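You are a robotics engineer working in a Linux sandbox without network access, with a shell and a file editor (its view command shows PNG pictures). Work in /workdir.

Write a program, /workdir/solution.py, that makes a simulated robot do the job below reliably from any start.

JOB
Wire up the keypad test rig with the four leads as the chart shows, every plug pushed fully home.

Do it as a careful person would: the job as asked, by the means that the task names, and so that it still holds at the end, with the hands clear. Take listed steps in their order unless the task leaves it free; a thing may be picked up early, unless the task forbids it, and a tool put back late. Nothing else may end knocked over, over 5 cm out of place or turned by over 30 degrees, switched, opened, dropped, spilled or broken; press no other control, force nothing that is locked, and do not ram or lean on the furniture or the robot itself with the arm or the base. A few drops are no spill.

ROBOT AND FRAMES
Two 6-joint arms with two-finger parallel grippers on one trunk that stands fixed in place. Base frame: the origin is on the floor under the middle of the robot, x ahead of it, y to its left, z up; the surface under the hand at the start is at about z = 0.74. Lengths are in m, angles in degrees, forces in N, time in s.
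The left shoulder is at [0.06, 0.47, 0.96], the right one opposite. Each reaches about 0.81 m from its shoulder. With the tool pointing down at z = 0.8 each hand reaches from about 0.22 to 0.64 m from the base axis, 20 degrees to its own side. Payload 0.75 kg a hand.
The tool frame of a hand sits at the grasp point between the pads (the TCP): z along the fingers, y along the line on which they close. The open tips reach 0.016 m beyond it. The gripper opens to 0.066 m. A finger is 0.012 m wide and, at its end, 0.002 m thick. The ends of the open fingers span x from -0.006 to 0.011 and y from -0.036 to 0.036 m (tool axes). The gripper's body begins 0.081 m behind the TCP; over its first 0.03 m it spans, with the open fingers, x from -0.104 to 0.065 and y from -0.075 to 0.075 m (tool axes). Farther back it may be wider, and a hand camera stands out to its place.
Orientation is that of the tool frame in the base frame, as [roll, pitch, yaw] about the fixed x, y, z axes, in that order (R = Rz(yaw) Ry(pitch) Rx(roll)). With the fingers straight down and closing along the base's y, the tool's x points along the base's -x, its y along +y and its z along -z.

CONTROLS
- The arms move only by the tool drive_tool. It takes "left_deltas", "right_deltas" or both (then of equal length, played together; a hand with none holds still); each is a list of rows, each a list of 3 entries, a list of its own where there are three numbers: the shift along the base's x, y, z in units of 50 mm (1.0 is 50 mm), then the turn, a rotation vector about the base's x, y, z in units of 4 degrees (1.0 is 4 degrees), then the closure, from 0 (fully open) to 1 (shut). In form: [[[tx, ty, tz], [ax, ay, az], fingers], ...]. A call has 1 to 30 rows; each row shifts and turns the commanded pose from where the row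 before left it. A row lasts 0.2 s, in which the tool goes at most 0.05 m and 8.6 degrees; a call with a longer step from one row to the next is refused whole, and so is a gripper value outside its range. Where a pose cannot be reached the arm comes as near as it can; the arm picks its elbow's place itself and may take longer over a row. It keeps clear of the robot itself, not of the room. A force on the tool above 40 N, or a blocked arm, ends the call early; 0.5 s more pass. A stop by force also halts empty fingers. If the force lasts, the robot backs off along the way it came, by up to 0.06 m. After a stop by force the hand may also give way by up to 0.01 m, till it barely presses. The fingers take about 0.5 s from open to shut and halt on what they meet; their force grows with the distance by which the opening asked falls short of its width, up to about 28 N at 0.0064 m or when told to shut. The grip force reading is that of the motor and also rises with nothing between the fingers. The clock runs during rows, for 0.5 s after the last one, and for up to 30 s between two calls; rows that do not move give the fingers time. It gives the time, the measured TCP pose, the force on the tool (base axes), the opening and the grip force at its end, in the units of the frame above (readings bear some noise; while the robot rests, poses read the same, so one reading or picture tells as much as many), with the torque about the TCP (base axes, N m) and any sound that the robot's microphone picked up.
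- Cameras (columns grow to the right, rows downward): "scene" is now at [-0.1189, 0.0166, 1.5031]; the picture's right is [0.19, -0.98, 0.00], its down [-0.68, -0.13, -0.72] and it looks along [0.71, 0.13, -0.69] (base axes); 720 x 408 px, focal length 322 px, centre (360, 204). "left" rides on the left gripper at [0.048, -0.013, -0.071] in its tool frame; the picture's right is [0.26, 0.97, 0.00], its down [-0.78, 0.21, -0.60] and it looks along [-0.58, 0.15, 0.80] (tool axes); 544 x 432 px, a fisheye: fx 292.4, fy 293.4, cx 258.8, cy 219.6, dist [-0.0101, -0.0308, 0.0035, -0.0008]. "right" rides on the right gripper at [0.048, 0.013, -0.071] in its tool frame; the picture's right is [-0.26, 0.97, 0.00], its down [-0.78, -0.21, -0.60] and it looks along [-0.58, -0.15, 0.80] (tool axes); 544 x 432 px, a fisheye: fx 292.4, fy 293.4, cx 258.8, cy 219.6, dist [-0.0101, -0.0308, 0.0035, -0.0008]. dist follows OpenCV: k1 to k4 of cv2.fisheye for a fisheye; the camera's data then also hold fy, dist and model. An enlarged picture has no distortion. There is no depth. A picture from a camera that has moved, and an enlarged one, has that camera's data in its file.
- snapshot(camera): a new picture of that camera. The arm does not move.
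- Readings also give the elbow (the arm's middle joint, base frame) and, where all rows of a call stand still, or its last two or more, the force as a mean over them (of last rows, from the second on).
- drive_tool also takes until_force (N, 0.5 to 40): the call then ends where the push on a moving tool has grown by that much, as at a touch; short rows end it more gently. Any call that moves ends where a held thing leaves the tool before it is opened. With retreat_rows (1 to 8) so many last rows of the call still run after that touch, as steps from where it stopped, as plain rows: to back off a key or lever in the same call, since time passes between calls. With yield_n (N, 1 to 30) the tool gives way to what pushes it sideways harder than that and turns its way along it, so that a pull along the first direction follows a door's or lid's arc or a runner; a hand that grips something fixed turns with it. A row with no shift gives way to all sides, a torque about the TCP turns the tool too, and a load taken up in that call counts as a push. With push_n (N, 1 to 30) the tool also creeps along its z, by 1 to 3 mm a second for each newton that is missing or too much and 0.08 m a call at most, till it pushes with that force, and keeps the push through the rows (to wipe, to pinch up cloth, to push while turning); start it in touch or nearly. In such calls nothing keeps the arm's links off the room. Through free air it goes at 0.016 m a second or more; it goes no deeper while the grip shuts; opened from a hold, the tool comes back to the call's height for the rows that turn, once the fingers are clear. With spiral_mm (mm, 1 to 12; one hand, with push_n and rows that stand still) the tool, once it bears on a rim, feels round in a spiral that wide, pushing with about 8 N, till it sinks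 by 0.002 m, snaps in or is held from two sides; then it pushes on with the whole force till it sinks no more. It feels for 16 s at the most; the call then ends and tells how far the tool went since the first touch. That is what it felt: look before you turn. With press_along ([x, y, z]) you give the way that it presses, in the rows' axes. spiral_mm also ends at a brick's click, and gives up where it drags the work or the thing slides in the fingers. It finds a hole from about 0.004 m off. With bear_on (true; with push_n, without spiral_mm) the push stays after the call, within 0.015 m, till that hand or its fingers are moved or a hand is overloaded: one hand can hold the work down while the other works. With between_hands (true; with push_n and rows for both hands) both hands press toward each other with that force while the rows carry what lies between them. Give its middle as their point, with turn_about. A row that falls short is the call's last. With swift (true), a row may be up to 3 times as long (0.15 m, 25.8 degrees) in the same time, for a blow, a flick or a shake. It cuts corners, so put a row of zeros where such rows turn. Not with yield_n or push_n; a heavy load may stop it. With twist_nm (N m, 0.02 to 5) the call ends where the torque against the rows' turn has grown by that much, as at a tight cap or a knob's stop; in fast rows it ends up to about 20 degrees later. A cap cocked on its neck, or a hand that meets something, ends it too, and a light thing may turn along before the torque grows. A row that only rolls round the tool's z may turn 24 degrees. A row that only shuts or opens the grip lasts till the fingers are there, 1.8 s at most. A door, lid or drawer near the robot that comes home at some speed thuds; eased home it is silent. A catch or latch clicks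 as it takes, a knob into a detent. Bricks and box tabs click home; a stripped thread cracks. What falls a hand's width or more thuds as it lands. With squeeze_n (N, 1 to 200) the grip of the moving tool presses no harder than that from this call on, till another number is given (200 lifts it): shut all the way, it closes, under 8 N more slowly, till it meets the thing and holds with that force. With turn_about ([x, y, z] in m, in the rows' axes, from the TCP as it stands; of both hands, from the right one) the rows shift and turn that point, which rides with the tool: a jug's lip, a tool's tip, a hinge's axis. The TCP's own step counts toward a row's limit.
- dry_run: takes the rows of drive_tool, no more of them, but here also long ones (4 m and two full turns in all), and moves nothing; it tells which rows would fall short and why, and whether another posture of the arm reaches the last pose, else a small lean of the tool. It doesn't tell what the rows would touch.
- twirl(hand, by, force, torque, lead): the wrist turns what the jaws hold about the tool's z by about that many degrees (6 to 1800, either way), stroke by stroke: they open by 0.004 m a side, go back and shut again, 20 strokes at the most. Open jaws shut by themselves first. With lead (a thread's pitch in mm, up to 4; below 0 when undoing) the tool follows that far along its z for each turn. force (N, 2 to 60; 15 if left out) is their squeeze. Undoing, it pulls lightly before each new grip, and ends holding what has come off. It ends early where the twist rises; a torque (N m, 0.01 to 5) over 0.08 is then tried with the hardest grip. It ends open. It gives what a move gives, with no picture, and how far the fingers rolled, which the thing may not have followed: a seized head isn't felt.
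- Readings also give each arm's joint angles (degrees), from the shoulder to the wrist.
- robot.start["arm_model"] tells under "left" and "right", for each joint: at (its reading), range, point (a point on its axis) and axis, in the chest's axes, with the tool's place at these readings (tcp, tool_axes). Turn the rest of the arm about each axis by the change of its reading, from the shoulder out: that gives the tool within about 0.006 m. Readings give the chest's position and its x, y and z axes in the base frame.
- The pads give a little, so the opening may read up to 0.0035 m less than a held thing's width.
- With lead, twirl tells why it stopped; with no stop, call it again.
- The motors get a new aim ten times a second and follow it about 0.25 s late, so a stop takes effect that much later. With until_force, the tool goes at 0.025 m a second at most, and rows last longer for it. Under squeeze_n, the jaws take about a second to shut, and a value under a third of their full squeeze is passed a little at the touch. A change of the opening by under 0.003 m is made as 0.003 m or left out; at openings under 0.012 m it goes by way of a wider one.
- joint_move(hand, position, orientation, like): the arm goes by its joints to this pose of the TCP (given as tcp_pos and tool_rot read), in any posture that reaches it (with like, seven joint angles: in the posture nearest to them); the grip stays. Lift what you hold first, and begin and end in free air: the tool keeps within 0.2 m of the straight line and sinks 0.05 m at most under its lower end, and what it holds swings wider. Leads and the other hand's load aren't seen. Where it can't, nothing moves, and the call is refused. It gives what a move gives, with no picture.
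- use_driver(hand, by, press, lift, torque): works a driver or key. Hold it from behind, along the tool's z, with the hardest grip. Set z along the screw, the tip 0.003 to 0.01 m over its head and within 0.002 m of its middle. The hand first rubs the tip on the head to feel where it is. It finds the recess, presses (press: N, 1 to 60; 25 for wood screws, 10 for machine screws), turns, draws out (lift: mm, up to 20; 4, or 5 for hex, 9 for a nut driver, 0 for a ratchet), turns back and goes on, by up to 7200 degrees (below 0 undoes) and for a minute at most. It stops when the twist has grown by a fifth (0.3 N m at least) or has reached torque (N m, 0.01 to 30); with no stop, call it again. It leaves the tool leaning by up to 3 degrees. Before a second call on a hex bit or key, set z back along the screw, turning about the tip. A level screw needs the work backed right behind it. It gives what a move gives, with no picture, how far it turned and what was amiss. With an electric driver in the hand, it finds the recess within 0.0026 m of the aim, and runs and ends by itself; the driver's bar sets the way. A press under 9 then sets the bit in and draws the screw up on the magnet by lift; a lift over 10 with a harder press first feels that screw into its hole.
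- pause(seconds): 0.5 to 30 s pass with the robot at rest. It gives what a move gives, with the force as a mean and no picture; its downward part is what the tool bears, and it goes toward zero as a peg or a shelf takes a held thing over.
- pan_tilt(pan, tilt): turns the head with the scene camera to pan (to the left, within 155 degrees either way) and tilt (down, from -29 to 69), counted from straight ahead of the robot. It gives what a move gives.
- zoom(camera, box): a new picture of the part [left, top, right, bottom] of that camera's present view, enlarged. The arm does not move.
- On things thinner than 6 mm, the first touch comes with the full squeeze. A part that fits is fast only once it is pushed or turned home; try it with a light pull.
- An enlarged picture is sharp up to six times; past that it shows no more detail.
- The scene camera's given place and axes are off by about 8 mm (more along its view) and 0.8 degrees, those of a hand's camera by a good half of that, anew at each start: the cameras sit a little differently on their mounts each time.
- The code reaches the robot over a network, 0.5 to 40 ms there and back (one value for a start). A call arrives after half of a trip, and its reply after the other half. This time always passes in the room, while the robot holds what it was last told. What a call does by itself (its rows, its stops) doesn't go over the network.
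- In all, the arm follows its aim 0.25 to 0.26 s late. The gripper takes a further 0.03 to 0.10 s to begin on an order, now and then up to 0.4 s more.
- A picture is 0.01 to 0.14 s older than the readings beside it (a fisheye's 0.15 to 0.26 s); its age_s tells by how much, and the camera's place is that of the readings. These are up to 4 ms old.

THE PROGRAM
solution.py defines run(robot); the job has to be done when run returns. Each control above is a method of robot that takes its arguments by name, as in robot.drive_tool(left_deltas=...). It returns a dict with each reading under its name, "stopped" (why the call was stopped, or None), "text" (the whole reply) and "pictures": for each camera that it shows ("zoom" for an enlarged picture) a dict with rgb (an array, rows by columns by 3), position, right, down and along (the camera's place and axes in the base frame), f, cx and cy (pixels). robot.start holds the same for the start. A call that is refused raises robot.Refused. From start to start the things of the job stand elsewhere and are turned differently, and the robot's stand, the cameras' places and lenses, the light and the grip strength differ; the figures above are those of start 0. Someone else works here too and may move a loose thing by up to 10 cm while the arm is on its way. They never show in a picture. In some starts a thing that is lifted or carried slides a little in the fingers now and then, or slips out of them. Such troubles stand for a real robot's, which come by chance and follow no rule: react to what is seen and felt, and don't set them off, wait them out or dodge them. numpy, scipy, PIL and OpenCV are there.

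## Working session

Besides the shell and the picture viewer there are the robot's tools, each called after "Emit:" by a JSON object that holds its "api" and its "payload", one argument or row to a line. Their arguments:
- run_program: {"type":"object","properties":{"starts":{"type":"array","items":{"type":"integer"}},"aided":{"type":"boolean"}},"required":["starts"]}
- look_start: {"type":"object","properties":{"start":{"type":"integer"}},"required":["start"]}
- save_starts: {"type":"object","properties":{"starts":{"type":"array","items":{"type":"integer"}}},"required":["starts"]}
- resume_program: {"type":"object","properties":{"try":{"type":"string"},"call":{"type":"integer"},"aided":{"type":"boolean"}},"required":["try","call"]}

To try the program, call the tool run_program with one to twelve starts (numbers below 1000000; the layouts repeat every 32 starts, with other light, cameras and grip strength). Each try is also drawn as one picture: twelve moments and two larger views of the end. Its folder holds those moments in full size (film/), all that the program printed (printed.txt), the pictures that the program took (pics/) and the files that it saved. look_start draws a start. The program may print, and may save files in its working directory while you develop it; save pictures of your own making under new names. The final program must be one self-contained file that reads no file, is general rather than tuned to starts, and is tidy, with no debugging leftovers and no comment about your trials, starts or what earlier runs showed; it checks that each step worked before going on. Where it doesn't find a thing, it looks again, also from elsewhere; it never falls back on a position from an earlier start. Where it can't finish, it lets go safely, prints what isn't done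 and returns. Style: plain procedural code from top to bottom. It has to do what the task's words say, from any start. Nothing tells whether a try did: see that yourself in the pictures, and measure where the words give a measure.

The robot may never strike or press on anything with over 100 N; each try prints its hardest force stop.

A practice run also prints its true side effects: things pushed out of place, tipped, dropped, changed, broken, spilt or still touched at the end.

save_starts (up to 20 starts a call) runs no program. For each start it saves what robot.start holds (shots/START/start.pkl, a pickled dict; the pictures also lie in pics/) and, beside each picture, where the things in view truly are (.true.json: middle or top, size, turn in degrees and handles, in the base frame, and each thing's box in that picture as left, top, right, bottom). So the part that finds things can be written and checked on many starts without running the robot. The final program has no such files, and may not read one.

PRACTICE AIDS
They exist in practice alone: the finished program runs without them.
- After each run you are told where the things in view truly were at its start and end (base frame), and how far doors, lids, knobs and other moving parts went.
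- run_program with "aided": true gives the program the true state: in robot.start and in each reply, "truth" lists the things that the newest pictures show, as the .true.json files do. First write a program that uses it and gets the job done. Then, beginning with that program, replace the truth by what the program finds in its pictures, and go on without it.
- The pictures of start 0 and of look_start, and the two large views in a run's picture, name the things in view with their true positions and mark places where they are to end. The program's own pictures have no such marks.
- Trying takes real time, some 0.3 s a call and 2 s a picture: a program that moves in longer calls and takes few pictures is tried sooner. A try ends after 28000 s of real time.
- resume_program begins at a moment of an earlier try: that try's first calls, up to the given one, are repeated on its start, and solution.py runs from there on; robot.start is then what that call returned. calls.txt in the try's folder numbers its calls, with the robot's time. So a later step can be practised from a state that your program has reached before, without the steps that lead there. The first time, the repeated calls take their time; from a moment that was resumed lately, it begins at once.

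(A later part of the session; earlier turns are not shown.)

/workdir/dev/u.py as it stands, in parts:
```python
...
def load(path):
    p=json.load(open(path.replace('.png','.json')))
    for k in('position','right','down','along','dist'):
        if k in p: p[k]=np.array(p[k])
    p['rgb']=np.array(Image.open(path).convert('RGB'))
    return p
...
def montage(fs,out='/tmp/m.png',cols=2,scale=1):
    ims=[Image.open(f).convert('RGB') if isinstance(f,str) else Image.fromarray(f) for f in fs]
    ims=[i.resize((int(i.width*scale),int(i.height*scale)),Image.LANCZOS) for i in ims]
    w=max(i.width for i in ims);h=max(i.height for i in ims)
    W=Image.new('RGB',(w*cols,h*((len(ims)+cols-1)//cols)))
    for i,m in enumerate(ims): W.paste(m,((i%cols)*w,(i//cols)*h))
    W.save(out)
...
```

```bash
cd /workdir/dev; cat p3_motion.py p4_setup.py
```

```text
from p2b_bench import *

OPEN_GAP = 0.066
FINGERS_DOWN = np.diag([-1.0, 1.0, -1.0])
JOINTS = [0, 1, 3, 4, 5, 6]
STIFFNESS = np.array([85, 210, 300, 50, 50, 40])  # N m / rad
SHOULDER = np.array([0.06, 0.47, 0.96])
ARM_LENGTH = 0.606
WRIST = np.array([0.0, 0.0, -0.2])  # in the tool frame
AHEAD = np.array([1.0, 0.0, 0.0])
state = {}


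def call(control, **arguments):
    reply = getattr(state["robot"], control)(**arguments)
    state["calls"] = state.get("calls", 0) + 1  # DEV
    if "truth" in reply and reply.get("pictures"): state["truth"] = reply["truth"]  # DEV
    if "left_tcp_pos" in reply:
        state["reading"] = reply
    return reply


def read_pose(hand="left"):
    reading = state["reading"]
    return frame(Rotation.from_euler("xyz", reading[hand + "_tool_rot"], degrees=True).as_matrix(),
                 reading[hand + "_tcp_pos"])


def as_read(pose, bias):
    """What the arm reads when the tool is at a pose of the rig frame; bias holds the turn and the shift between them."""
    return frame(bias[:3, :3] @ pose[:3, :3], pose[:3, 3] + bias[:3, 3])


def tool_pose():
    """The tool in the rig frame."""
    pose, bias = read_pose(), state["bias"]
    return frame(bias[:3, :3].T @ pose[:3, :3], pose[:3, 3] - bias[:3, 3])


def learn_bias(pose):
    """Sets the bias from the pose in the rig frame at which the tool is seen to be."""
    read = read_pose()
    state["bias"] = frame(read[:3, :3] @ pose[:3, :3].T, read[:3, 3] - pose[:3, 3])


def hand_camera():
    return tool_pose() @ inverse(state["mount"])


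def tool_force():
    return np.array(state["reading"]["left_contact_force"])


def finger_gap():
    return state["reading"]["left_finger_gap"]


def arm_pose(changes):
    """The tool's pose by the arm's model with the joints turned on by so many rad, and its Jacobian."""
    model, angles = state["robot"].start["arm_model"]["left"], state["reading"]["left_joint angles"]
    link, axes, points = frame(np.eye(3), state["reading"]["chest position"]), [], []
    for joint, change in zip(JOINTS, changes):
        axis, point = np.array(model["axis"][joint]), np.array(model["point"][joint])
        axes.append(link[:3, :3] @ axis)
        points.append(apply(link, point))
        swing = turn(axis * (np.radians(angles[joint] - model["at"][joint]) + change))
        link = link @ frame(swing, point - swing @ point)
    tool = frame(link[:3, :3], apply(link, model["tcp"]))
    return tool, np.vstack([np.cross(axes, tool[:3, 3] - points).T, np.transpose(axes)])


def wind_up(load):
    """How far the command has to lie beyond the tool for the soft joints to put this force and torque on it."""
    tool, jacobian = arm_pose(np.zeros(6))
    return difference(tool, arm_pose(jacobian.T @ load / STIFFNESS)[0])


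def difference(start, goal):
    return np.r_[goal[:3, 3] - start[:3, 3], turn_vector(goal[:3, :3] @ start[:3, :3].T)]


def shifted(pose, shift):
    return frame(pose[:3, :3], pose[:3, 3] + shift)


def aim(heading, tilt, roll=0.0):
    """Tool axes with the fingers tilted toward a heading and closing across it (degrees)."""
    return Rotation.from_euler("ZXY", [heading, roll, -tilt], degrees=True).as_matrix() @ FINGERS_DOWN


def aim_angles(pose, around=0.0):
    """Heading, tilt and roll of the tool, with the heading within half a turn of a given one."""
    heading, roll, tilt = Rotation.from_matrix(pose[:3, :3] @ FINGERS_DOWN).as_euler("ZXY", degrees=True)
    return np.array([(heading - around + 180) % 360 - 180 + around, -tilt, roll])


def posture(pose):
    """Bearing and distance of the wrist from the shoulder, and how far the tool bends down from the forearm."""
    x, y, z = offset = apply(pose, WRIST) - SHOULDER
    radius, distance = np.hypot(x, y), np.linalg.norm(offset)
    forearm = np.arccos(min(1.0, distance / ARM_LENGTH)) - np.arctan2(z, radius)
    tool = np.arctan2(-pose[2, 2], pose[:2, 2] @ offset[:2] / radius)
    return np.degrees(np.arctan2(y, x)), distance, np.degrees(tool - forearm)


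def path(start, goal, pace):
    """Poses up to the goal, at most pace metres apart; the tilt gives way where the wrist would stretch and flip."""
    first, last = (aim_angles(pose, posture(pose)[0]) for pose in (start, goal))
    count = int(max(np.linalg.norm(goal[:3, 3] - start[:3, 3]) / pace, np.abs(last - first).sum() / 6)) + 1
    poses = []
    for share in np.arange(1, count + 1) / count:
        angles, place = first + share * (last - first), start[:3, 3] + share * (goal[:3, 3] - start[:3, 3])
        while angles[1] > 0 and posture(frame(aim(*angles), place))[2] < 5:
            angles[1] -= 1
        poses.append(frame(aim(*angles), place))
    return poses


def drive(steps, hand="left", **options):
    """Plays steps (shift in m, turn in rad) with the hand's present closure."""
    rows = []
    for step in np.array(steps, float):
        parts = int(max(np.linalg.norm(step[:3]) / 0.045, np.degrees(np.linalg.norm(step[3:])) / 8)) + 1
        rows += [[(step[:3] / parts / 0.05).tolist(), (np.degrees(step[3:]) / parts / 4).tolist(), state["closure"]]] * parts
    for first in range(0, len(rows), 30):
        reply = call("drive_tool", **{hand + "_deltas": rows[first:first + 30]}, **options)
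        if reply["stopped"]:
            debug("STOP", reply["stopped"][:90])
            break
    return reply


def rest(rows):
    return [np.zeros(6)] * rows


def travel(*goals, pace=0.025, hand="left"):
    """Moves the hand through poses of the base frame, reckoned from its reading; tells whether nothing stopped it."""
    poses = [read_pose(hand)]
    for goal in goals:
        poses += path(poses[-1], goal, pace)
    return not drive(list(map(difference, poses, poses[1:])) + rest(2), hand)["stopped"]


def move(*goals, pace=0.025):
    """The same for poses of the rig frame."""
    return travel(*(as_read(goal, state["bias"]) for goal in goals), pace=pace)


def want_gap(gap):
    state["closure"] = float(np.clip(1 - gap / OPEN_GAP, 0, 1))


def set_gap(gap):
    want_gap(gap)
    drive(rest(3))


def close_up(camera, point, half):
    """An enlarged picture that shows half metres around a point given in the camera's axes."""
    lens = state["lens"][camera]
    size = np.array(lens["rgb"].shape[1::-1])
    extent = lens["f"] * half / np.linalg.norm(point) * (size / size[1] if camera == "scene" else np.ones(2))
    extent = np.minimum(extent * max(1.0, size[0] / 12 / extent[0]), size / 2)
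    middle = np.clip(project(lens, point), extent, size - extent)
    return call("zoom", camera=camera, box=np.r_[middle - extent, middle + extent].round(1).tolist())["pictures"]["zoom"]
from p3_motion import *

PARKED = {"left": frame(aim(0, 0), [0.24, 0.50, 1.0]), "right": frame(aim(0, 0), [0.26, -0.38, 1.0])}
REACH = 0.578


def grasp_pose(tilt, swing=0.0, roll=0.0):
    """The tool in the frame of a plug on the bench, with the fingers' lower corners down at the bench."""
    rotation = aim(swing, tilt, roll)
    return frame(rotation, [-0.014, 0, 0] + aim(swing, 0, roll) @ [0.006, 0, 0.006] - rotation @ [0.007, 0, 0.016])


def calibrate():
    """Finds how the hand's camera sits to its fingertips, and the colour of the bench in that camera."""
    nominal = state["mount"]
    for place in ([0.27, 0.40, 0.90], [0.30, 0.35, 0.90], [0.27, 0.30, 0.92]):
        want_gap(0.04)
        travel(frame(aim(0, 0), place))
        picture = close_up("left", apply(nominal, [0, 0, 0.008]), 0.045)
        rgb = picture["rgb"].astype(np.float32)
        bench = np.median(rgb[100:220, 140:400].reshape(-1, 3), axis=0)
        dark = np.clip(3 - 4 * rgb.mean(2) / bench.mean(), 0, 1).astype(np.float32)
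        shape = finger_shape(finger_gap())
        guess, _ = spot_shape(picture, dark, shape, nominal)
        mount, share = fit_shape(picture, dark, shape, guess, np.array([0.005] * 3 + [0.01] * 3),
                                 (0.005, 0.003, 0.0015, 0.0008, 0.0005))
        debug("mount", share, (inverse(nominal) @ mount)[:3, 3] * 1000, bench)
        if share > 0.6:
            state["mount"], state["bench"]["left"] = mount, bench
            return True
    return False


def boxes_picture(rig):
    return close_up("scene", apply(rig, [-0.02, 0.08, 0]), 0.18)


def survey_rig():
    """Finds the boxes, learns their fronts and reads the chart, all with the head's camera."""
    sketch, patches = sketch_faces()
    for pan, tilt in ((12, 46), (0, 42), (25, 44), (-20, 44), (45, 44)):
        call("pan_tilt", pan=pan, tilt=tilt)
        wide = state["lens"]["scene"] = call("snapshot", camera="scene")["pictures"]["scene"]
        place, likely = spot_rig(wide, sketch)
        if likely < 0.5:
            continue
        guess = inverse(camera_pose(wide)) @ frame(np.eye(3), place)
        pictures = [close_up("scene", apply(guess, [0, box[0], 0.02]), 0.095) for box in BOXES]
        seen, points = fit_faces(pictures, guess, np.full(6, 0.03), detail(sketch, 1.6), patches, (40, 12, 5, 4), 0.5, 1.6)
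        if len(points) < 0.8 * len(patches):
            continue
        wiring = chart_wiring(close_up("scene", apply(seen, [0.28, 0.04, 0.23]), 0.2), seen)
        if wiring is None:
            continue
        face = face_view(pictures[0], seen)
        for picture, (middle, width, *_) in list(zip(pictures, BOXES))[1:]:
            column = int(texel(middle + width / 2 + 0.01, 0)[0])
            face[:, column:] = face_view(picture, seen)[:, column:]
        known = detail(face)
        printed = np.zeros(FACE_SIZE, np.uint8)
        for u, v, w, h in patches[:-len(SOCKETS)]:
            printed[v - h + 4:v + h - 3, u - w + 4:u + w - 3] = 1
        corners = cv2.goodFeaturesToTrack(known, 400, 0.02, 9, mask=printed, blockSize=9).reshape(-1, 2)
        marks = np.vstack([np.hstack([corners.astype(int), np.full((len(corners), 2), 10)]), patches[-len(SOCKETS):]])
        sockets = {name: face_point(patch[:2] + peak(likeness(known, detail(sketch), patch, 3))[1])
                   for name, patch in zip(SOCKETS, patches[-len(SOCKETS):])}
        floor = np.stack(np.meshgrid(np.arange(-0.25, -0.03, 0.01), np.arange(-0.2, 0.35, 0.01), [-SOCKET_HEIGHT]), -1)
        state["bench"]["scene"] = np.median(sample(wide["rgb"], project(wide, apply(seen, floor[:, :, 0]))), axis=(0, 1))
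        state.update(bias=frame(np.eye(3), place), rig_in_head=seen, face=face, marks=marks, sockets=sockets, wiring=wiring,
                     empty=boxes_picture(seen)["rgb"])
        state["rig0"] = state["bias"]  # DEV
        debug("rig", likely, len(points), place * 1000, len(marks), wiring)
        debug("sockets", np.array([sockets[name][1:] - [y, 0] for name, y in SOCKETS.items()]).T * 1000)
        return True
    return False


def seat_pose(name, back, roll):
    """Pose in the rig's frame of a plug whose body lies this far before a socket."""
    return frame(turn([np.radians(roll), 0, 0]), state["sockets"][name] - [back, 0, 0])


def least_roll(name, bias, grasp):
    """How far to roll a round plug for the arm to reach its socket with neither elbow nor wrist stretched."""
    for roll in range(0, -50, -5):
        distance = posture(as_read(seat_pose(name, 0, roll) @ grasp, bias))[1]
        next_bend = posture(as_read(seat_pose(name, 0.05, roll - 5) @ grasp, bias))[2]
        if name not in SOCKET_RADIUS or distance < REACH - 0.033 or (next_bend < 11 and distance < REACH):
            break
    return roll


def best_tilt(name, bias):
    """The tilt of the fingers for a socket: less where the wrist would come near to being stretched."""
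    return 26 if posture(as_read(seat_pose(name, 0.04, 0) @ grasp_pose(26), bias))[2] > 10 else 20


def local_bias(point):
    """The bias of the arm's readings as it was found nearest to a point of the rig frame."""
    return state["local"][min(state["local"], key=lambda name: abs(SOCKETS[name] - point[1]))]


def register(name, distance):
    """Looks at a socket with the empty hand, from afar and from near, to learn the bias of the arm's readings just there."""
    grasp = grasp_pose(state["tilt"][name])
    for back, up, reaches in ((distance, 0.025, (110, 16, 5)), (0.035, 0.0, (24, 8, 4))):
        move(shifted(seat_pose(name, back, least_roll(name, state["bias"], grasp)) @ grasp, UP * up))
        guess = inverse(hand_camera())
        picture = close_up("left", apply(guess, state["sockets"][name] + [0, 0, 0.015]), 0.09)
        pose, points = fit_faces([picture], guess, np.array([0.05] * 3 + [0.02] * 3), detail(state["face"]), state["marks"],
                                 reaches, 0.7)
        debug("reg", name, 0, len(points), pp(state["bias"]), tool_force(), show=(picture, points, pose))
        if len(points) < 14:
            return
        learn_bias(inverse(pose) @ state["mount"])
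        state["local"][name] = state["bias"]


def register_sockets():
    """Does so for all sockets on the chart; tells whether the hand's camera found the boxes at all."""
    want_gap(OPEN_GAP)
    state["tilt"] = {name: best_tilt(name, state["bias"]) for name in SOCKETS}
    # The leftmost socket has little print around it, so it isn't the one to begin with.
    leftmost, second, *rest_of_row = [name for name in SOCKETS if any(name in ends for ends in state["wiring"].values())]
    names = [second, leftmost, *rest_of_row]
    for distance, name in itertools.product((0.08, 0.1, 0.12), names):
        if name not in state["local"]:
            register(name, distance)
    move(shifted(tool_pose(), [-0.06, 0, 0.12]))
    if state["local"]:
        state["local"] = {name: local_bias(state["sockets"][name]) for name in names}
    return bool(state["local"])


def begin(robot):
    state.clear()
    state.update(robot=robot, reading=robot.start, closure=0.0, lens=dict(robot.start["pictures"]), bench={}, local={},
                 snapped={}, seated={}, tried=[])
    state["mount"] = inverse(camera_pose(state["lens"]["left"])) @ read_pose()
    travel(PARKED["right"], hand="right")
    if not calibrate():
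        return False
    travel(PARKED["left"])
    return survey_rig() and register_sockets()
```

```bash
cd /workdir/dev; cat p5_plan.py p7_insert.py
```

```text
from p4_setup import *

BENCH_MIDDLE = -0.14  # x in the rig frame
CABLE_GAP = 0.022
TRAVEL_Z = 0.115
CARRY_HEIGHT = 0.075
PLATFORM_EDGE, PLATFORM_TOP = 0.18, 0.84
# Rail, camera, motor with wrist, and sensor housing: lower and upper corners in the tool frame.
HAND_BLOCKS = [([-0.02, -0.076, -0.104], [0.032, 0.076, -0.078]), ([0.043, -0.03, -0.095], [0.067, -0.006, -0.071]),
               ([-0.04, -0.04, -0.22], [0.04, 0.04, -0.104]), ([-0.11, -0.022, -0.145], [-0.06, 0.022, -0.105])]


def block_edges(low, high):
    axes = [np.linspace(a, b, int((b - a) / 0.008) + 2) for a, b in zip(low, high)]
    points = np.stack(np.meshgrid(*axes), -1).reshape(-1, 3)
    return points[(np.isclose(points, low) | np.isclose(points, high)).sum(1) >= 2]


@functools.lru_cache(maxsize=None)
def hand_points(gap):
    fingers = [finger_slice(gap, side, back) for side in (-1, 1) for back in np.arange(0, 0.07, 0.0085)]
    knuckles = ([-0.005, -gap / 2 - 0.036, -0.07], [0.03, gap / 2 + 0.036, -0.03])
    return np.vstack(fingers + [block_edges(*block) for block in HAND_BLOCKS + [knuckles]])


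def obstacles():
    """Lower and upper corners, in the rig frame, of the boxes, what stands on them, the wall, the robot and seated plugs."""
    blocks = [([0, middle - width / 2, -1], [BOX_DEPTH, middle + width / 2, lid]) for middle, width, lid, *_ in BOXES]
    blocks += [([0.015, -0.115, -1], [BOX_DEPTH, 0.115, 0.085]), ([-1, 0.54, -1], [1, 1, 1])]
    rig = local_bias([0, 0.1, 0])
    blocks += [([-1, -1, -1], [PLATFORM_EDGE + 0.01 - rig[0, 3], 1, PLATFORM_TOP + 0.01 - rig[2, 3]])]
    blocks += [([-0.05, SOCKETS[name] - 0.008, -0.012], [0, SOCKETS[name] + 0.008, 0.007]) for name in state["seated"]]
    return np.array(blocks)


def wrist_turn(tool):
    """How far the hand is turned from the arm's bearing at this pose of the rig frame."""
    pose = as_read(tool, local_bias(tool[:3, 3]))
    bearing = posture(pose)[0]
    return aim_angles(pose, bearing)[0] - bearing


def usable(tool, gap, blocks):
    """Whether the arm reaches this pose of the rig frame, with the hand clear of everything."""
    _, distance, bend = posture(as_read(tool, local_bias(tool[:3, 3])))
    if not (0.17 < distance < REACH - 0.004 and 8 < bend < 117 and abs(wrist_turn(tool)) < 162):
        return False
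    points = apply(tool, hand_points(gap))
    return np.maximum(blocks[:, :1] - points, points - blocks[:, 1:]).max(2).min() > 0.008


def grasp_gap(colour):
    return 2 * PLUGS[colour]["half"][0] + 0.011


def cable_grasp(heading, roll):
    """The tool in the frame of a piece of cable, with the fingers' lower corners at the cable's middle."""
    rotation = aim(heading, 22, roll)
    return frame(rotation, -rotation @ [0.005, 0, 0.016])


def covered(mask, pose, xs, ys):
    """The share of a patch in a pose's plane that a mask of the bench map covers."""
    points = np.stack(np.meshgrid(xs, ys, [0.0]), -1)[:, :, 0]
    return sample(mask, map_cell(apply(pose, points))).mean()


def footprint(plug, rear, front, half):
    """A mask of the bench map for a strip along a plug."""
    corners = map_cell(apply(plug, [[rear, -half, 0], [front, -half, 0], [front, half, 0], [rear, half, 0]]))
    return cv2.fillConvexPoly(np.zeros(MAP_SIZE, np.float32), np.round(corners).astype(np.int32), 1)


def plan_grasp(colour, plug, tilt, clutter, blocks):
    """The best way to take a plug so that it can be pushed home: its cost and the tool in the plug's frame."""
    gap = grasp_gap(colour)
    rolls = (0, 8, -8, 16, -16) + (() if PLUGS[colour]["flat"] else (22, -22))
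    hemmed = covered(clutter, plug, np.arange(-0.025, -0.006, 0.001), np.arange(-gap / 2 - 0.002, gap / 2 + 0.0025, 0.001))
    crossed = covered(clutter, plug, np.arange(-0.04, 0.014, 0.001), np.arange(-0.01, 0.0105, 0.001))
    for swing, roll in sorted(itertools.product((0, 8, -8, 15, -15), rolls), key=lambda pair: np.hypot(*pair)):
        grasp = grasp_pose(tilt, swing, roll)
        if usable(plug @ grasp, gap + 0.006, blocks):
            return np.hypot(swing, roll) / 8 + min(150 * hemmed, 9) + min(50 * crossed, 2), grasp
    return None


def trace_cable(score, plug):
    """Poses along the cable, 0.01 m apart from the plug's sleeve on, each with its x toward the plug."""
    score = cv2.GaussianBlur(score, (0, 0), 1.2)
    point, heading = apply(plug, [-BODY - SLEEVE, 0, 0]), np.arctan2(plug[1, 0], plug[0, 0])
    bends, poses, hidden = np.radians(np.arange(-48, 49, 4)), [], 0
    while len(poses) < 30 and hidden < 3:
        backs = -np.stack([np.cos(heading + bends), np.sin(heading + bends), 0 * bends], -1)
        seen = sample(score, map_cell(point + backs[:, None] * np.array([0.008, 0.01, 0.013])[:, None])).mean(1)
        best = np.argmax(seen - 0.15 * np.abs(bends) + 0.15 * (bends == 0) * (seen.max() < 0.2))
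        hidden = hidden + 1 if seen[best] < 0.2 else 0
        point, heading = point + 0.01 * backs[best], heading + bends[best]
        poses.append(frame(turn(UP * heading), point))
    return poses[:len(poses) - hidden]


def unit(vectors):
    return vectors / np.maximum(np.linalg.norm(vectors, axis=-1, keepdims=True), 1e-9)


def plan_drag(plug, held_at, length, room, then=None):
    """Places to take the held part of a lead, best first: the cost of where its plug would lie, and the lead's pose."""
    goals = np.stack(np.meshgrid(np.arange(-0.22, -0.09, 0.02), np.arange(-0.2, 0.41, 0.02)), -1).reshape(-1, 2)
    goals = np.vstack([goals, held_at[:2]])
    rear, front = (np.tile(apply(plug, [x, 0, 0])[:2], (len(goals), 1)) for x in (-BODY - SLEEVE, 0))
    for start, end in [(held_at[:2], goals)] + ([] if then is None else [(goals, then[:2])]):
        for share in np.linspace(0, 1, 30):
            hand = start + share * (end - start)
            rear = hand + unit(rear - hand) * np.minimum(np.linalg.norm(rear - hand, axis=1, keepdims=True), length)
            front = rear + unit(front - rear) * (BODY + SLEEVE)
    axis = unit(front - rear)
    middle = front - axis * BODY / 2
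    rig = local_bias([0, 0.1, 0])
    wrist = middle - 0.09 * axis + rig[:2, 3] - SHOULDER[:2]
    cramped = (np.maximum(middle[:, 0] + 0.11, 0) + np.maximum(max(-0.24, 0.3 - rig[0, 3]) - middle[:, 0], 0)
               + np.maximum(np.linalg.norm(wrist, axis=1) - REACH + 0.05, 0) + np.maximum(middle[:, 1] - 0.42, 0)
               + 0.2 * np.maximum(-(unit(wrist) * axis).sum(1) - 0.8, 0))
    free = sample(room, map_cell(middle)[None])[0]
    costs = 100 * (cramped + 0.7 * np.maximum(0.035 - free, 0)) + 5 * np.linalg.norm(goals - held_at[:2], axis=1)
    headings = np.arctan2(*(rear - goals).T[::-1])
    return [(costs[i], frame(turn(UP * headings[i]), [*goals[i], held_at[2]])) for i in np.argsort(costs)]


def plan_draw(colour, name, plug, grasp, far_plug, room, blocks):
    """Where to take a plug on the way to its socket so that the lead's other plug comes to lie well: cost, tool pose."""
    rear = apply(plug, [-BODY - SLEEVE, 0, 0])
    for cost, goal in plan_drag(far_plug, rear, PLUGS[colour]["cable"] - 0.02, room, state["sockets"][name] - 0.09 * AHEAD):
        tool = shifted(plug @ grasp, goal[:3, 3] - rear + CARRY_HEIGHT * UP)
        if usable(tool, 0.016, blocks):
            return cost, tool
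    return 10, None


def note(colour, kind, pose):
    state["tried"].append((colour, kind, pose[:3, 3]))


def tried(colour, kind, pose=None):
    """How often this was noted for a lead since one of its plugs last went home: at a place, or anywhere."""
    return sum(pose is None or np.linalg.norm(pose[:3, 3] - place) < 0.025
               for lead, noted, place in state["tried"] if (lead, noted) == (colour, kind))


def plan_pinch(cable, clutter, blocks):
    """The best way to pinch a piece of cable: cost, the tool in the cable's frame, and the opening of the fingers."""
    ways = itertools.product((0, 180), (0, 20, -20, 40, -40), (0, 12, -12, 22, -22))
    for end, swing, roll in sorted(ways, key=lambda way: np.hypot(way[1], 2.5 * way[2])):
        gap = CABLE_GAP + 0.00025 * abs(swing)
        grasp = cable_grasp(end + swing, roll)
        between = nudged(cable, [0, 0, np.radians(swing), 0, 0, 0])
        if (covered(clutter, between, np.arange(-0.008, 0.0085, 0.001), np.linspace(-1, 1, 35) * (gap / 2 + 0.003)) < 0.005
                and usable(cable @ grasp, gap, blocks)):
            return np.hypot(swing, 2.5 * roll) / 20, grasp, gap
    return None


def plan_tug(colour, plug, score, clutter, room, blocks):
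    """The best way to pull a plug free by its cable: cost, the cable's pose, how to pinch it, and the tool's goal."""
    anchors = [state["sockets"][name] for name in state["wiring"][colour] if name in state["seated"]]
    plans = []
    for count, cable in list(enumerate(trace_cable(score, plug), 1))[1::2]:
        length = 0.01 * count
        spare = PLUGS[colour]["cable"] - length
        pinch = plan_pinch(cable, clutter, blocks) if spare > 0.12 else None
        if pinch is None:
            continue
        effort, grasp, gap = pinch
        level = cable_grasp(180 * round(aim_angles(grasp)[0] / 180), 0)
        for cost, goal in plan_drag(plug, cable[:3, 3], length, room)[:80]:
            slack = all(np.linalg.norm(goal[:3, 3] - anchor) < spare - 0.04 for anchor in anchors)
            if not (slack and 0.035 < np.linalg.norm(difference(cable, goal)[:3]) < (0.14 if anchors else 0.25)):
                continue
            tools = [tool for tool in (goal @ level, goal @ grasp, frame(cable[:3, :3], goal[:3, 3]) @ grasp)
                     if usable(tool, gap, blocks) and abs(wrist_turn(tool) - wrist_turn(cable @ grasp)) < 120]
            if tools:
                plans.append((cost + effort + 4 * length + 8 * tried(colour, "tug", cable), cable, grasp, gap, tools[0]))
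                break
    return min(plans, key=lambda plan: plan[0], default=None)
from p6_plug import *

STRIDE = 0.0025
DETENT = 0.005  # the last stretch, which takes the firm push
FIRM = 21  # N, the hardest push on a plug
LOOSE = 0.002  # a plug that stands out farther no longer holds


def tip_offset(colour, name, held):
    """Where the held plug's tip lies from the mouth of a socket."""
    return apply(tool_pose() @ held, [PLUGS[colour]["pin"], 0, 0]) - state["sockets"][name]


def line_of_sight(name):
    return unit(state["sockets"][name] + 0.01 * UP - hand_camera()[:3, 3])


def see_mouth(colour, name, held):
    """Looks at the held plug and its socket and corrects the bias; gives the plug in the tool's frame, or None."""
    held, picture = see_held(colour, held)
    if held is not None:
        likely, shift = match_socket(picture, name, colour, held, 12)
        ray = line_of_sight(name)
        if likely > 0.17:
            state["bias"] = shifted(state["bias"], shift - ray * (ray @ shift))
        debug("  miss", tip_offset(colour, name, held) * 1000, pp(tool_pose() @ held), tip=colour, socket=name)
    return held


def well_held(held):
    """Whether the plug sits in the fingers so that it can be pushed home."""
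    if held is None:
        return False
    grasp = inverse(held)
    return 12 < aim_angles(grasp)[1] < 40 and -0.021 < apply(grasp, [0.002, 0, 0.016])[0] < -0.008


def line_up(colour, name, held, roll):
    """Steers the held plug till its tip is just before the socket; gives the plug in the tool's frame, or None."""
    for distance in (0.046, 0.038, 0.031, 0.025, 0.02, 0.016, 0.0125, 0.009):
        if distance > 0.022:
            move(seat_pose(name, PLUGS[colour]["pin"] + distance, roll) @ inverse(held), pace=0.006)
        else:
            drive([np.r_[-(tip_offset(colour, name, held) + distance * AHEAD) * [1, 0.7, 0.7], 0, 0, 0]] + rest(2))
        debug("  at", tip_offset(colour, name, held) * 1000)
        if distance in (0.038, 0.02, 0.009):
            held = see_mouth(colour, name, held)
            if not well_held(held):
                return None
    return held


def spring(held, force):
    """The wind-up of the joints that puts this force on the held plug without canting it."""
    return wind_up(np.r_[force, np.cross(read_pose()[:3, :3] @ held[:3, 3], force)])


def rocking(colour, held, push, sway):
    """Offsets of the command that lead the plug's rear once round its tip while it is pushed."""
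    arm = -read_pose()[:3, :3] @ apply(held, [PLUGS[colour]["pin"], 0, 0])
    offsets = []
    for side in sway * np.vstack([ring(0, 1, 8)[:, [0, 2, 1]], np.zeros(3)]):
        lean = np.cross(side, AHEAD) * np.radians(2)
        offsets.append(np.r_[np.cross(lean, arm), lean] + spring(held, push * AHEAD + 2 * side))
    return np.array(offsets)


def push_home(colour, name, held, target, least_depth, most, sway):
    """Feeds the plug in, rocks it under a growing push till it snaps, and takes the push off; tells whether it snapped."""
    tip, progress, push, snapped = tip_offset(colour, name, held), STRIDE, 0.0, False
    for _ in range(40):
        before = spring(held, push * AHEAD) - np.r_[progress * AHEAD, 0, 0, 0]
        error = target - tip[1:]
        centring = np.r_[0, 0.6 * (error - np.clip(error, -0.0008, 0.0008) * (push > 1 or tip[0] > 0.002)), 0, 0, 0]
        if push < 3:
            push += (STRIDE - progress) / spring(held, AHEAD)[0]
        else:
            push += 2.0 if sway else 1.0
        offsets = rocking(colour, held, push, sway) if sway and push > 5 else [spring(held, push * AHEAD)]
        reply = drive(np.diff([before, *(offsets + centring[None])], axis=0))
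        progress, tip = (tip_offset(colour, name, held) - tip)[0], tip_offset(colour, name, held)
        snapped = "heard: snap" in reply["text"]
        debug("  push", tip * 1000, push, tool_force(), aim_angles(tool_pose()), extra(reply)[:1])
        if reply["stopped"]:
            return snapped
        astray = np.linalg.norm(tip[1:]) > 0.006 or tip[0] > PLUGS[colour]["pin"] + 0.007
        if snapped or astray or push > (most if tip[0] > least_depth else 11):
            break
    debug("* pushed", name, snapped, tip * 1000, push, sway)
    pushes = np.r_[push, [push + 3 * snapped] * 3, np.linspace(push, 0, 6), 0]
    return "heard: snap" in drive(np.diff([spring(held, newtons * AHEAD) for newtons in pushes], axis=0))["text"] or snapped


def press_in(colour, name, held, target, least_depth):
    """Pushes till the plug snaps, once more if it sticks in the hole; tells whether it snapped."""
    for sway in PLUGS[colour]["sway"]:
        snapped = push_home(colour, name, held, target, least_depth, FIRM, sway)
        if snapped or not max(least_depth, 0.002) < tip_offset(colour, name, held)[0] < PLUGS[colour]["pin"] + 0.005:
            break
    return snapped


def leave_plug(colour):
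    set_gap(grasp_gap(colour))
    pose = tool_pose()
    move(shifted(pose, -0.02 * pose[:3, 2]), shifted(pose, -0.07 * pose[:3, 2]), pace=0.01)


def plug_in(colour, name, held):
    """Carries the held plug to its socket and pushes it home; tells whether that worked."""
    state["bias"], pin = state["local"][name], PLUGS[colour]["pin"]
    roll = least_roll(name, state["bias"], inverse(held))
    move(shifted(seat_pose(name, 0.08, roll) @ inverse(held), UP * (CARRY_HEIGHT - SOCKET_HEIGHT + 0.012)), pace=0.02)
    for attempt, target in enumerate(([0, 0.3], [0, 0.3], [0, 1.4], [0, -0.8], [1, 0.3], [-1, 0.3])):
        held = line_up(colour, name, held, roll)
        if held is None:
            break
        debug("  lined", save=(colour, name, held))
        if press_in(colour, name, held, np.array(target) / 1000, pin - DETENT - 0.003 if attempt < 2 else 0):
            state["snapped"][name] = colour
            state["tried"] = [entry for entry in state["tried"] if entry[0] not in (colour, name)]
            leave_plug(colour)
            return True
        # A tip that met the box early tells what the camera can't: how far off the box is along the line of sight.
        early, ray = np.clip(tip_offset(colour, name, held)[0] + 0.001, -0.005, 0), line_of_sight(name)
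        state["bias"] = shifted(state["bias"], early * ray / ray[0])
        for _ in range(12):
            depth = tip_offset(colour, name, held)[0]
            if depth > -0.02:
                move(seat_pose(name, pin - depth + 0.006, roll) @ inverse(held), pace=0.003)
    move(shifted(tool_pose(), -0.04 * AHEAD), pace=0.01)
    return False


def push_again(colour, name, out):
    """Takes hold of a plug that stands out of its socket and pushes it home."""
    state["bias"], grasp = state["local"][name], grasp_pose(state["tilt"][name])
    plug = seat_pose(name, out, least_roll(name, state["bias"], grasp))
    tool = plug @ grasp
    want_gap(grasp_gap(colour) + 0.004)
    move(shifted(tool, 0.03 * UP - 0.09 * tool[:3, 2]), pace=0.03)
    for back in (0.05, 0.035, 0.02, 0.02, 0.01, 0.0, 0.0):
        move(shifted(tool, -back * tool[:3, 2]), pace=0.006)
        if back > 0.015:
            seen, share, _ = see_plug(colour, plug, 0.04, [0.02, 0.03, 0.03, 0.005, 0.005, 0.005])
            if share > 0.5:
                state["bias"] = shifted(state["bias"], seen[:3, 3] - plug[:3, 3])
    set_gap(0)
    if holds(colour):
        push_home(colour, name, inverse(tool_pose()) @ plug, np.zeros(2), 0, FIRM if out > LOOSE else 9, PLUGS[colour]["sway"][0])
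    leave_plug(colour)
```

```bash
cd /workdir/dev; cat exp.py dbg.py devsol.py build.py s.sh; cat ev.py | head -40
```

```text
import pickle,importlib,os
J=importlib.import_module('p9_run')
globals().update({k:v for k,v in vars(J).items() if not k.startswith('__')})
import dbg; from dbg import pp,extra
dbg.install(J)
def st(tag): r=state['reading'];debug(tag,pp(tool_pose()),r['left_contact_force'],'%.4f'%r['left_finger_gap'],r['left_gripper_force'],r['stopped'],extra(r))
def things(r):
    T=r['truth'];return T['things'] if isinstance(T,dict) else T
def tplug(cam,c,near):
    T=things(call('snapshot',camera=cam))
    t=min([t for t in T if t['name']==c+' plug'],key=lambda t:np.linalg.norm(np.array(t['centre'])-near))
    return np.array(t['centre']),t.get('yaw'),t.get('tilt')
def resume(robot,f):
    o=pickle.load(open(f,'rb'));state.update(o[0]);state['robot']=robot;state['reading']=robot.start
    return o[1:]
def save(*a,f='state.pkl'): pickle.dump(({k:v for k,v in state.items() if k!='robot'},*a),open(f,'wb'))
def true_pose(c):
    p,yaw,tilt=tplug('left',c,tool_pose()[:3,3])
    R=turn([0,0,np.radians(yaw+90)])@turn([0,np.radians(90-tilt),0])
    L=PLUGS[c]['pin'];P=frame(R,p+R@[(L+.038)/2-L,0,0])
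    return P
import sys,pickle,numpy as np,cv2
from PIL import Image
np.set_printoptions(precision=1,suppress=True,linewidth=200)
def install(J):
    import viz
    viz.V=J
    n=[0];log=open('log.txt','w')
    def true_tip(c,name,fresh):
        if 'truth' not in J.state: return None
        if fresh: J.close_up('left',J.apply(J.state['mount'],[0,0,0.008]),0.045)
        T=J.state['truth'];T=T['things'] if isinstance(T,dict) else T
        r=J.state['rig0'];S=np.array([.5255 if r[0,3]>.503 else .4755,min((.065,.115,.165),key=lambda y:abs(y-r[1,3]))+J.SOCKETS[name],.785])
        P=[t for t in T if t['name']==c+' plug']
        if not P: return None
        t=min(P,key=lambda t:np.linalg.norm(np.array(t['centre'])-S))
        yaw=(t.get('yaw',0)+90+90)%180-90
        R=J.turn([0,0,np.radians(yaw)])@J.turn([0,np.radians(90-t.get('tilt',90)),0])
        return np.r_[(np.array(t['centre'])+R@[(J.PLUGS[c]['pin']+.038)/2,0,0]-S)*1000,yaw,t.get('tilt',90)]
    def debug(*a,show=None,map=None,keep=None,tip=None,socket=None,save=None,**k):
        tag='';a=list(a)
        if show is not None:
            p,what,pose=show;n[0]+=1;tag='#%03d'%n[0]
            if isinstance(what,str): im=viz.draw(p,what,pose)
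            else:
                im=p['rgb'].copy()
                for q in J.project(p,J.apply(pose,what)): cv2.circle(im,(int(q[0]),int(q[1])),3,(0,255,255),-1)
            cv2.putText(im,tag,(5,22),0,.8,(255,255,255),2)
            Image.fromarray(im).save('d%03d.jpg'%n[0],quality=88)
            pickle.dump((dict(p),what,pose,dict(J.state['bench']),J.state['mount']),open('d%03d.pkl'%n[0],'wb'))
        if map is not None:
            n[0]+=1;tag='#%03d'%n[0];Image.fromarray(map).save('m%03d.png'%n[0])
            pickle.dump(({k:v for k,v in J.state.items() if k not in('robot','lens')}|{'lens':J.state['lens']},),open('s%03d.pkl'%n[0],'wb'))
            a.append('call %d'%J.state.get('calls',0))
        if save is not None:
            c=J.state.get('calls',0);a.append('call %d'%c)
            pickle.dump(({k:v for k,v in J.state.items() if k!='robot'},*save),open('c%03d.pkl'%c,'wb'))
        if keep is not None:
            pickle.dump((keep,true_tip(keep[3],keep[2],False)),open('k%03d.pkl'%n[0],'wb'))
        if tip is not None: a+=['TRUE',true_tip(tip,socket,'miss' not in a[0])]
        line=' '.join(['%6.1f'%J.state['reading']['t'],tag]+['%.2f'%x if isinstance(x,float) else str(x) for x in a])
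        print(line,file=log,flush=True)
    J.HOOK[0]=debug
    return debug
def pp(T):
    from scipy.spatial.transform import Rotation
    return '%s mm %s deg'%(T[:3,3]*1000,Rotation.from_matrix(T[:3,:3]).as_euler('xyz',degrees=True))
def extra(r):
    return [l for l in r['text'].split('\n') if not l.startswith(('left_','right_','t:','chest','head pan','left joints','right joints','truth'))]
import sys; sys.path.insert(0,'/workdir/dev')
from exp import *
"""Joins the parts into one file without the debugging statements."""
import ast,re,sys,glob
out=[]
for f in sorted(glob.glob('/workdir/dev/p[0-9]*_*.py'),key=lambda f:f.split('/')[-1].replace('_',' ')):
    src=open(f).read();lines=src.split('\n');drop=set()
    for n in ast.walk(ast.parse(src)):
        if isinstance(n,ast.Expr) and isinstance(n.value,ast.Call) and getattr(n.value.func,'id','')=='debug':
            drop|=set(range(n.lineno-1,n.end_lineno))
    keep=[l for i,l in enumerate(lines) if i not in drop and not l.endswith('# DEV') and not re.match(r'from p\d\w* import',l)]
    out.append('\n'.join(keep).strip('\n'))
text=re.sub(r'\n{4,}','\n\n\n','\n\n\n'.join(out))+'\n'
ast.parse(text)
open(sys.argv[1] if len(sys.argv)>1 else '/workdir/solution.py','w').write(text)
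print(len(text.split('\n')),'lines; longest',max(map(len,text.split('\n'))))
#!/bin/bash
# one line of steps for each run
for f in /workdir/runs/$1*/log.txt; do echo -n "$(basename $(dirname $f)): "; grep -a "\* \|STOP\|outs" $f | python3 -c "
import sys,re
o=[];last=''
for l in sys.stdin:
    w=l.split()
    if 'outs' in l:
        last=re.sub(r'np.float64|[()\'{}]','',l.split('outs')[1].strip())
        if 'None' in l: o.append('GONE')
    elif 'STOP' in l: o.append('STOP@'+w[0])
    elif 'FAILED' in l: o.append('X@%.0f'%float(w[0]))
    elif 'again' in l: o.append('again:'+w[4])
    elif 'step' in l: o.append(w[3][0]+('-tug' if w[4]=='tug' else ''))
    elif 'pushed' in l: o.append(('(%.0f)' if 'True' in l else '(no %.0f)')%float(w[-2]))
print(' '.join(o).replace(' (','('),'|',last)
"; done
import glob,pickle,re,sys
from p8_job import *
import p8_job as J
np.set_printoptions(precision=1,suppress=True,linewidth=200,formatter={'float':lambda x:'%5.1f'%x})
def setup(run):
    state.update(pickle.load(open(sorted(glob.glob(run+'/s*.pkl'))[0],'rb'))[0])
def set_tool(T,gap):
    state['reading']=dict(state['reading'],left_tcp_pos=T[:3,3],left_tool_rot=Rotation.from_matrix(T[:3,:3]).as_euler('xyz',degrees=True),left_finger_gap=gap)
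def looks(run):
    setup(run)
    for f in sorted(glob.glob(run+'/k*.pkl')):
        (picture,rig,name,colour,held,camera,gap),true=pickle.load(open(f,'rb'))
        set_tool(camera@state['mount'],gap)
        yield int(f[-7:-4]),picture,rig,name,colour,held,true
def eul(T): return np.r_[T[:3,3]*1000,Rotation.from_matrix(T[:3,:3]).as_euler('xyz',degrees=True)]
def run_of(s): return sorted(glob.glob('../runs/03[67]_start%d'%s))[-1]
def load_map(f):
    from PIL import Image
    v=np.array(Image.open(f));o=np.zeros((*MAP_SIZE,3),np.uint8);o[:len(v)]=v[:MAP_SIZE[0]];return o
```

```bash
cd /workdir; grep -a "survey call" runs/061_start67/log.txt | head -14; grep -a "plug blue" runs/061_start67/log.txt | head; cd dev; python -c "
from u import *
r='../runs/061_start67/'
montage([r+'d%03d.jpg'%k for k in (60,61,62,63,64,66)],cols=3)
"
```

```text
  49.0 #017 survey call 47
  89.2 #021 survey call 69
 163.3 #029 survey call 119
 229.3 #037 survey call 167
 313.5 #045 survey call 226
 376.4 #053 survey call 281
 415.8 #057 survey call 305
 436.7 #059 survey call 315
 500.1 #067 survey call 361
 544.6 #071 survey call 385
 609.4 #079 survey call 432
 641.0 #083 survey call 451
 661.0 #086 survey call 462
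 666.8 #087 hand survey call 464
 445.8 #060 plug blue 0.15 0.97
 447.3 #061 plug blue 1.00 1.00
 448.6 #062 plug blue 1.00 1.00
 458.2 #063 plug blue 1.00 0.98
 468.5 #064 plug blue 1.00 1.00
 472.4 #065 plug blue 1.00 1.00
 476.0 #066 plug blue 1.00 1.00
 556.2 #072 plug blue 0.48 1.00
 557.7 #073 plug blue 1.00 1.00
 559.0 #074 plug blue 0.81 0.81
```

View /tmp/m.png

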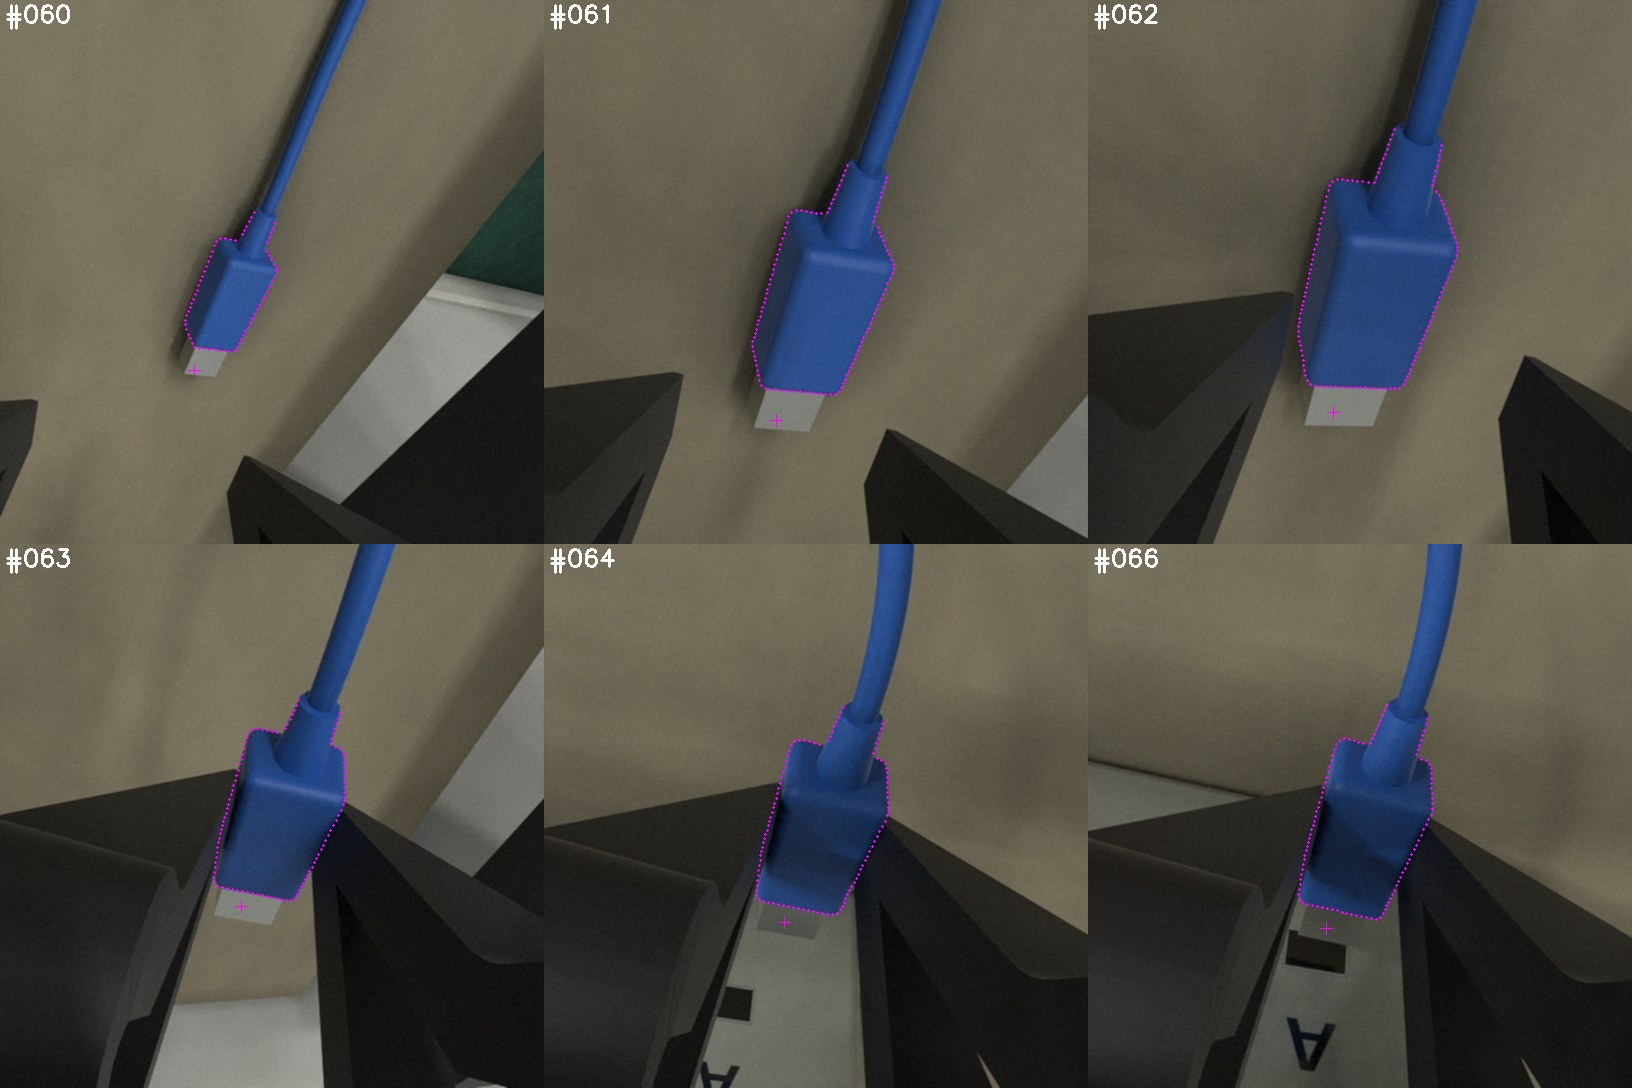

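```bash
cd /workdir/dev; cat p2_rig.py | sed -n 1,60p; python -c "
from u import *
r='../runs/061_start67/'
import pickle
ims=[pickle.load(open(r+'d%03d.pkl'%k,'rb'))[0]['rgb'] for k in (2,4,8,10)]
montage(ims,cols=2,scale=1.4)
"
```

```text
from p1_vision import *

# Rig frame: origin on the fixture's front, midway along its row of sockets; x into the boxes, z up.
SOCKET_HEIGHT = 0.045
SOCKETS = {"A": 0.328, "B": 0.276, "C": 0.224, "TRIG": 0.172, "ROWS": 0.078, "COLS": 0.026,
           "START": -0.026, "LAMP": -0.078, "5 V": -0.169, "12 V": -0.221}
SOCKET_RADIUS = {"TRIG": 0.0022, "START": 0.0022, "LAMP": 0.0034, "5 V": 0.0034, "12 V": 0.0034}
# Middle, width, top, paint, ink, and the print (text, left, right, top, bottom in mm from the middle).
BOXES = [
    (0.250, 0.230, 0.079, (155, 158, 150), (35, 35, 33),
     [("MATRIX", -70.2, -5, 73.2, 60.8), ("TESTER", 0.4, 70.1, 73.2, 60.8), ("", -57.5, 57.5, 54.4, 34.1),
      ("A", -83, -73, 27.5, 16.6), ("B", -30.7, -20.8, 27.5, 16.6), ("C", 21, 30.8, 27.5, 16.6),
      ("TRIG", 60.2, 95.3, 27.5, 16.6)]),
    (0.0, 0.230, 0.056, (45, 78, 120), (200, 200, 195),
     [("KEYPAD", -77.9, -5.3, 49, 35.6), ("FIXTURE", 1.6, 78.2, 49, 35.6), ("ROWS", -98.7, -56.7, 27.3, 16.7),
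      ("COLS", -46.3, -5.3, 27.5, 16.5), ("START", 5.1, 47.6, 27.1, 17.1), ("LAMP", 57.5, 99.4, 27.5, 16.5)]),
    (-0.195, 0.120, 0.067, (52, 52, 54), (200, 200, 195),
     [("LAMP", -49.2, -10.1, 57.4, 46.5), ("SUPPLY", -5.7, 49.2, 57.4, 46.5), ("5", -37.3, -29.4, 27.5, 16.3),
      ("V", -24.9, -14.6, 27.5, 16.3), ("12", 11.1, 27.4, 27.5, 16.1), ("V", 31.9, 42.2, 27.5, 16.1)]),
]
BOX_DEPTH = 0.13
TEXEL = 0.0005
FACE_CORNER = np.array([0.415, 0.125])
FACE_SIZE = (420, 1440)
# Places of the sockets on the chart, in widths of its blue panel from that panel's middle.
CHART_DOTS = [-1.445, -1.22, -0.99, -0.76, -0.342, -0.116, 0.116, 0.342, 0.74, 0.973]


def texel(y, z):
    return (FACE_CORNER - [y, z]) / TEXEL


def face_point(texels):
    texels = np.asarray(texels, float)
    return np.concatenate([np.zeros_like(texels[..., :1]), FACE_CORNER - texels * TEXEL], -1)


def face_view(picture, rig):
    """The picture as it falls on the plane of the box fronts; rig is the rig's pose in the camera."""
    rows, columns = np.mgrid[:FACE_SIZE[0], :FACE_SIZE[1]]
    return sample(picture["rgb"], project(picture, apply(rig, face_point(np.stack([columns, rows], -1)))))


def detail(rgb, blur=1.0):
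    grey = np.log(cv2.cvtColor(rgb, cv2.COLOR_RGB2GRAY).astype(np.float32) + 25)
    return cv2.GaussianBlur(grey, (0, 0), blur) - cv2.GaussianBlur(grey, (0, 0), 6)


def sketch_faces():
    """A drawing of the three box fronts, and the patches (column, row, half width, half height) with print."""
    fine = 4
    image = np.full((FACE_SIZE[0] * fine, FACE_SIZE[1] * fine, 3), (120, 115, 98), np.uint8)
    patches = []

    def at(y, z):
        return tuple(int(v) for v in np.round((texel(y, z) + 0.5) * fine))

    for middle, width, lid, paint, ink, words in BOXES:
        cv2.rectangle(image, at(middle + width / 2, lid), at(middle - width / 2, -SOCKET_HEIGHT), paint, -1)
        for text, left, right, top, bottom in words:
```

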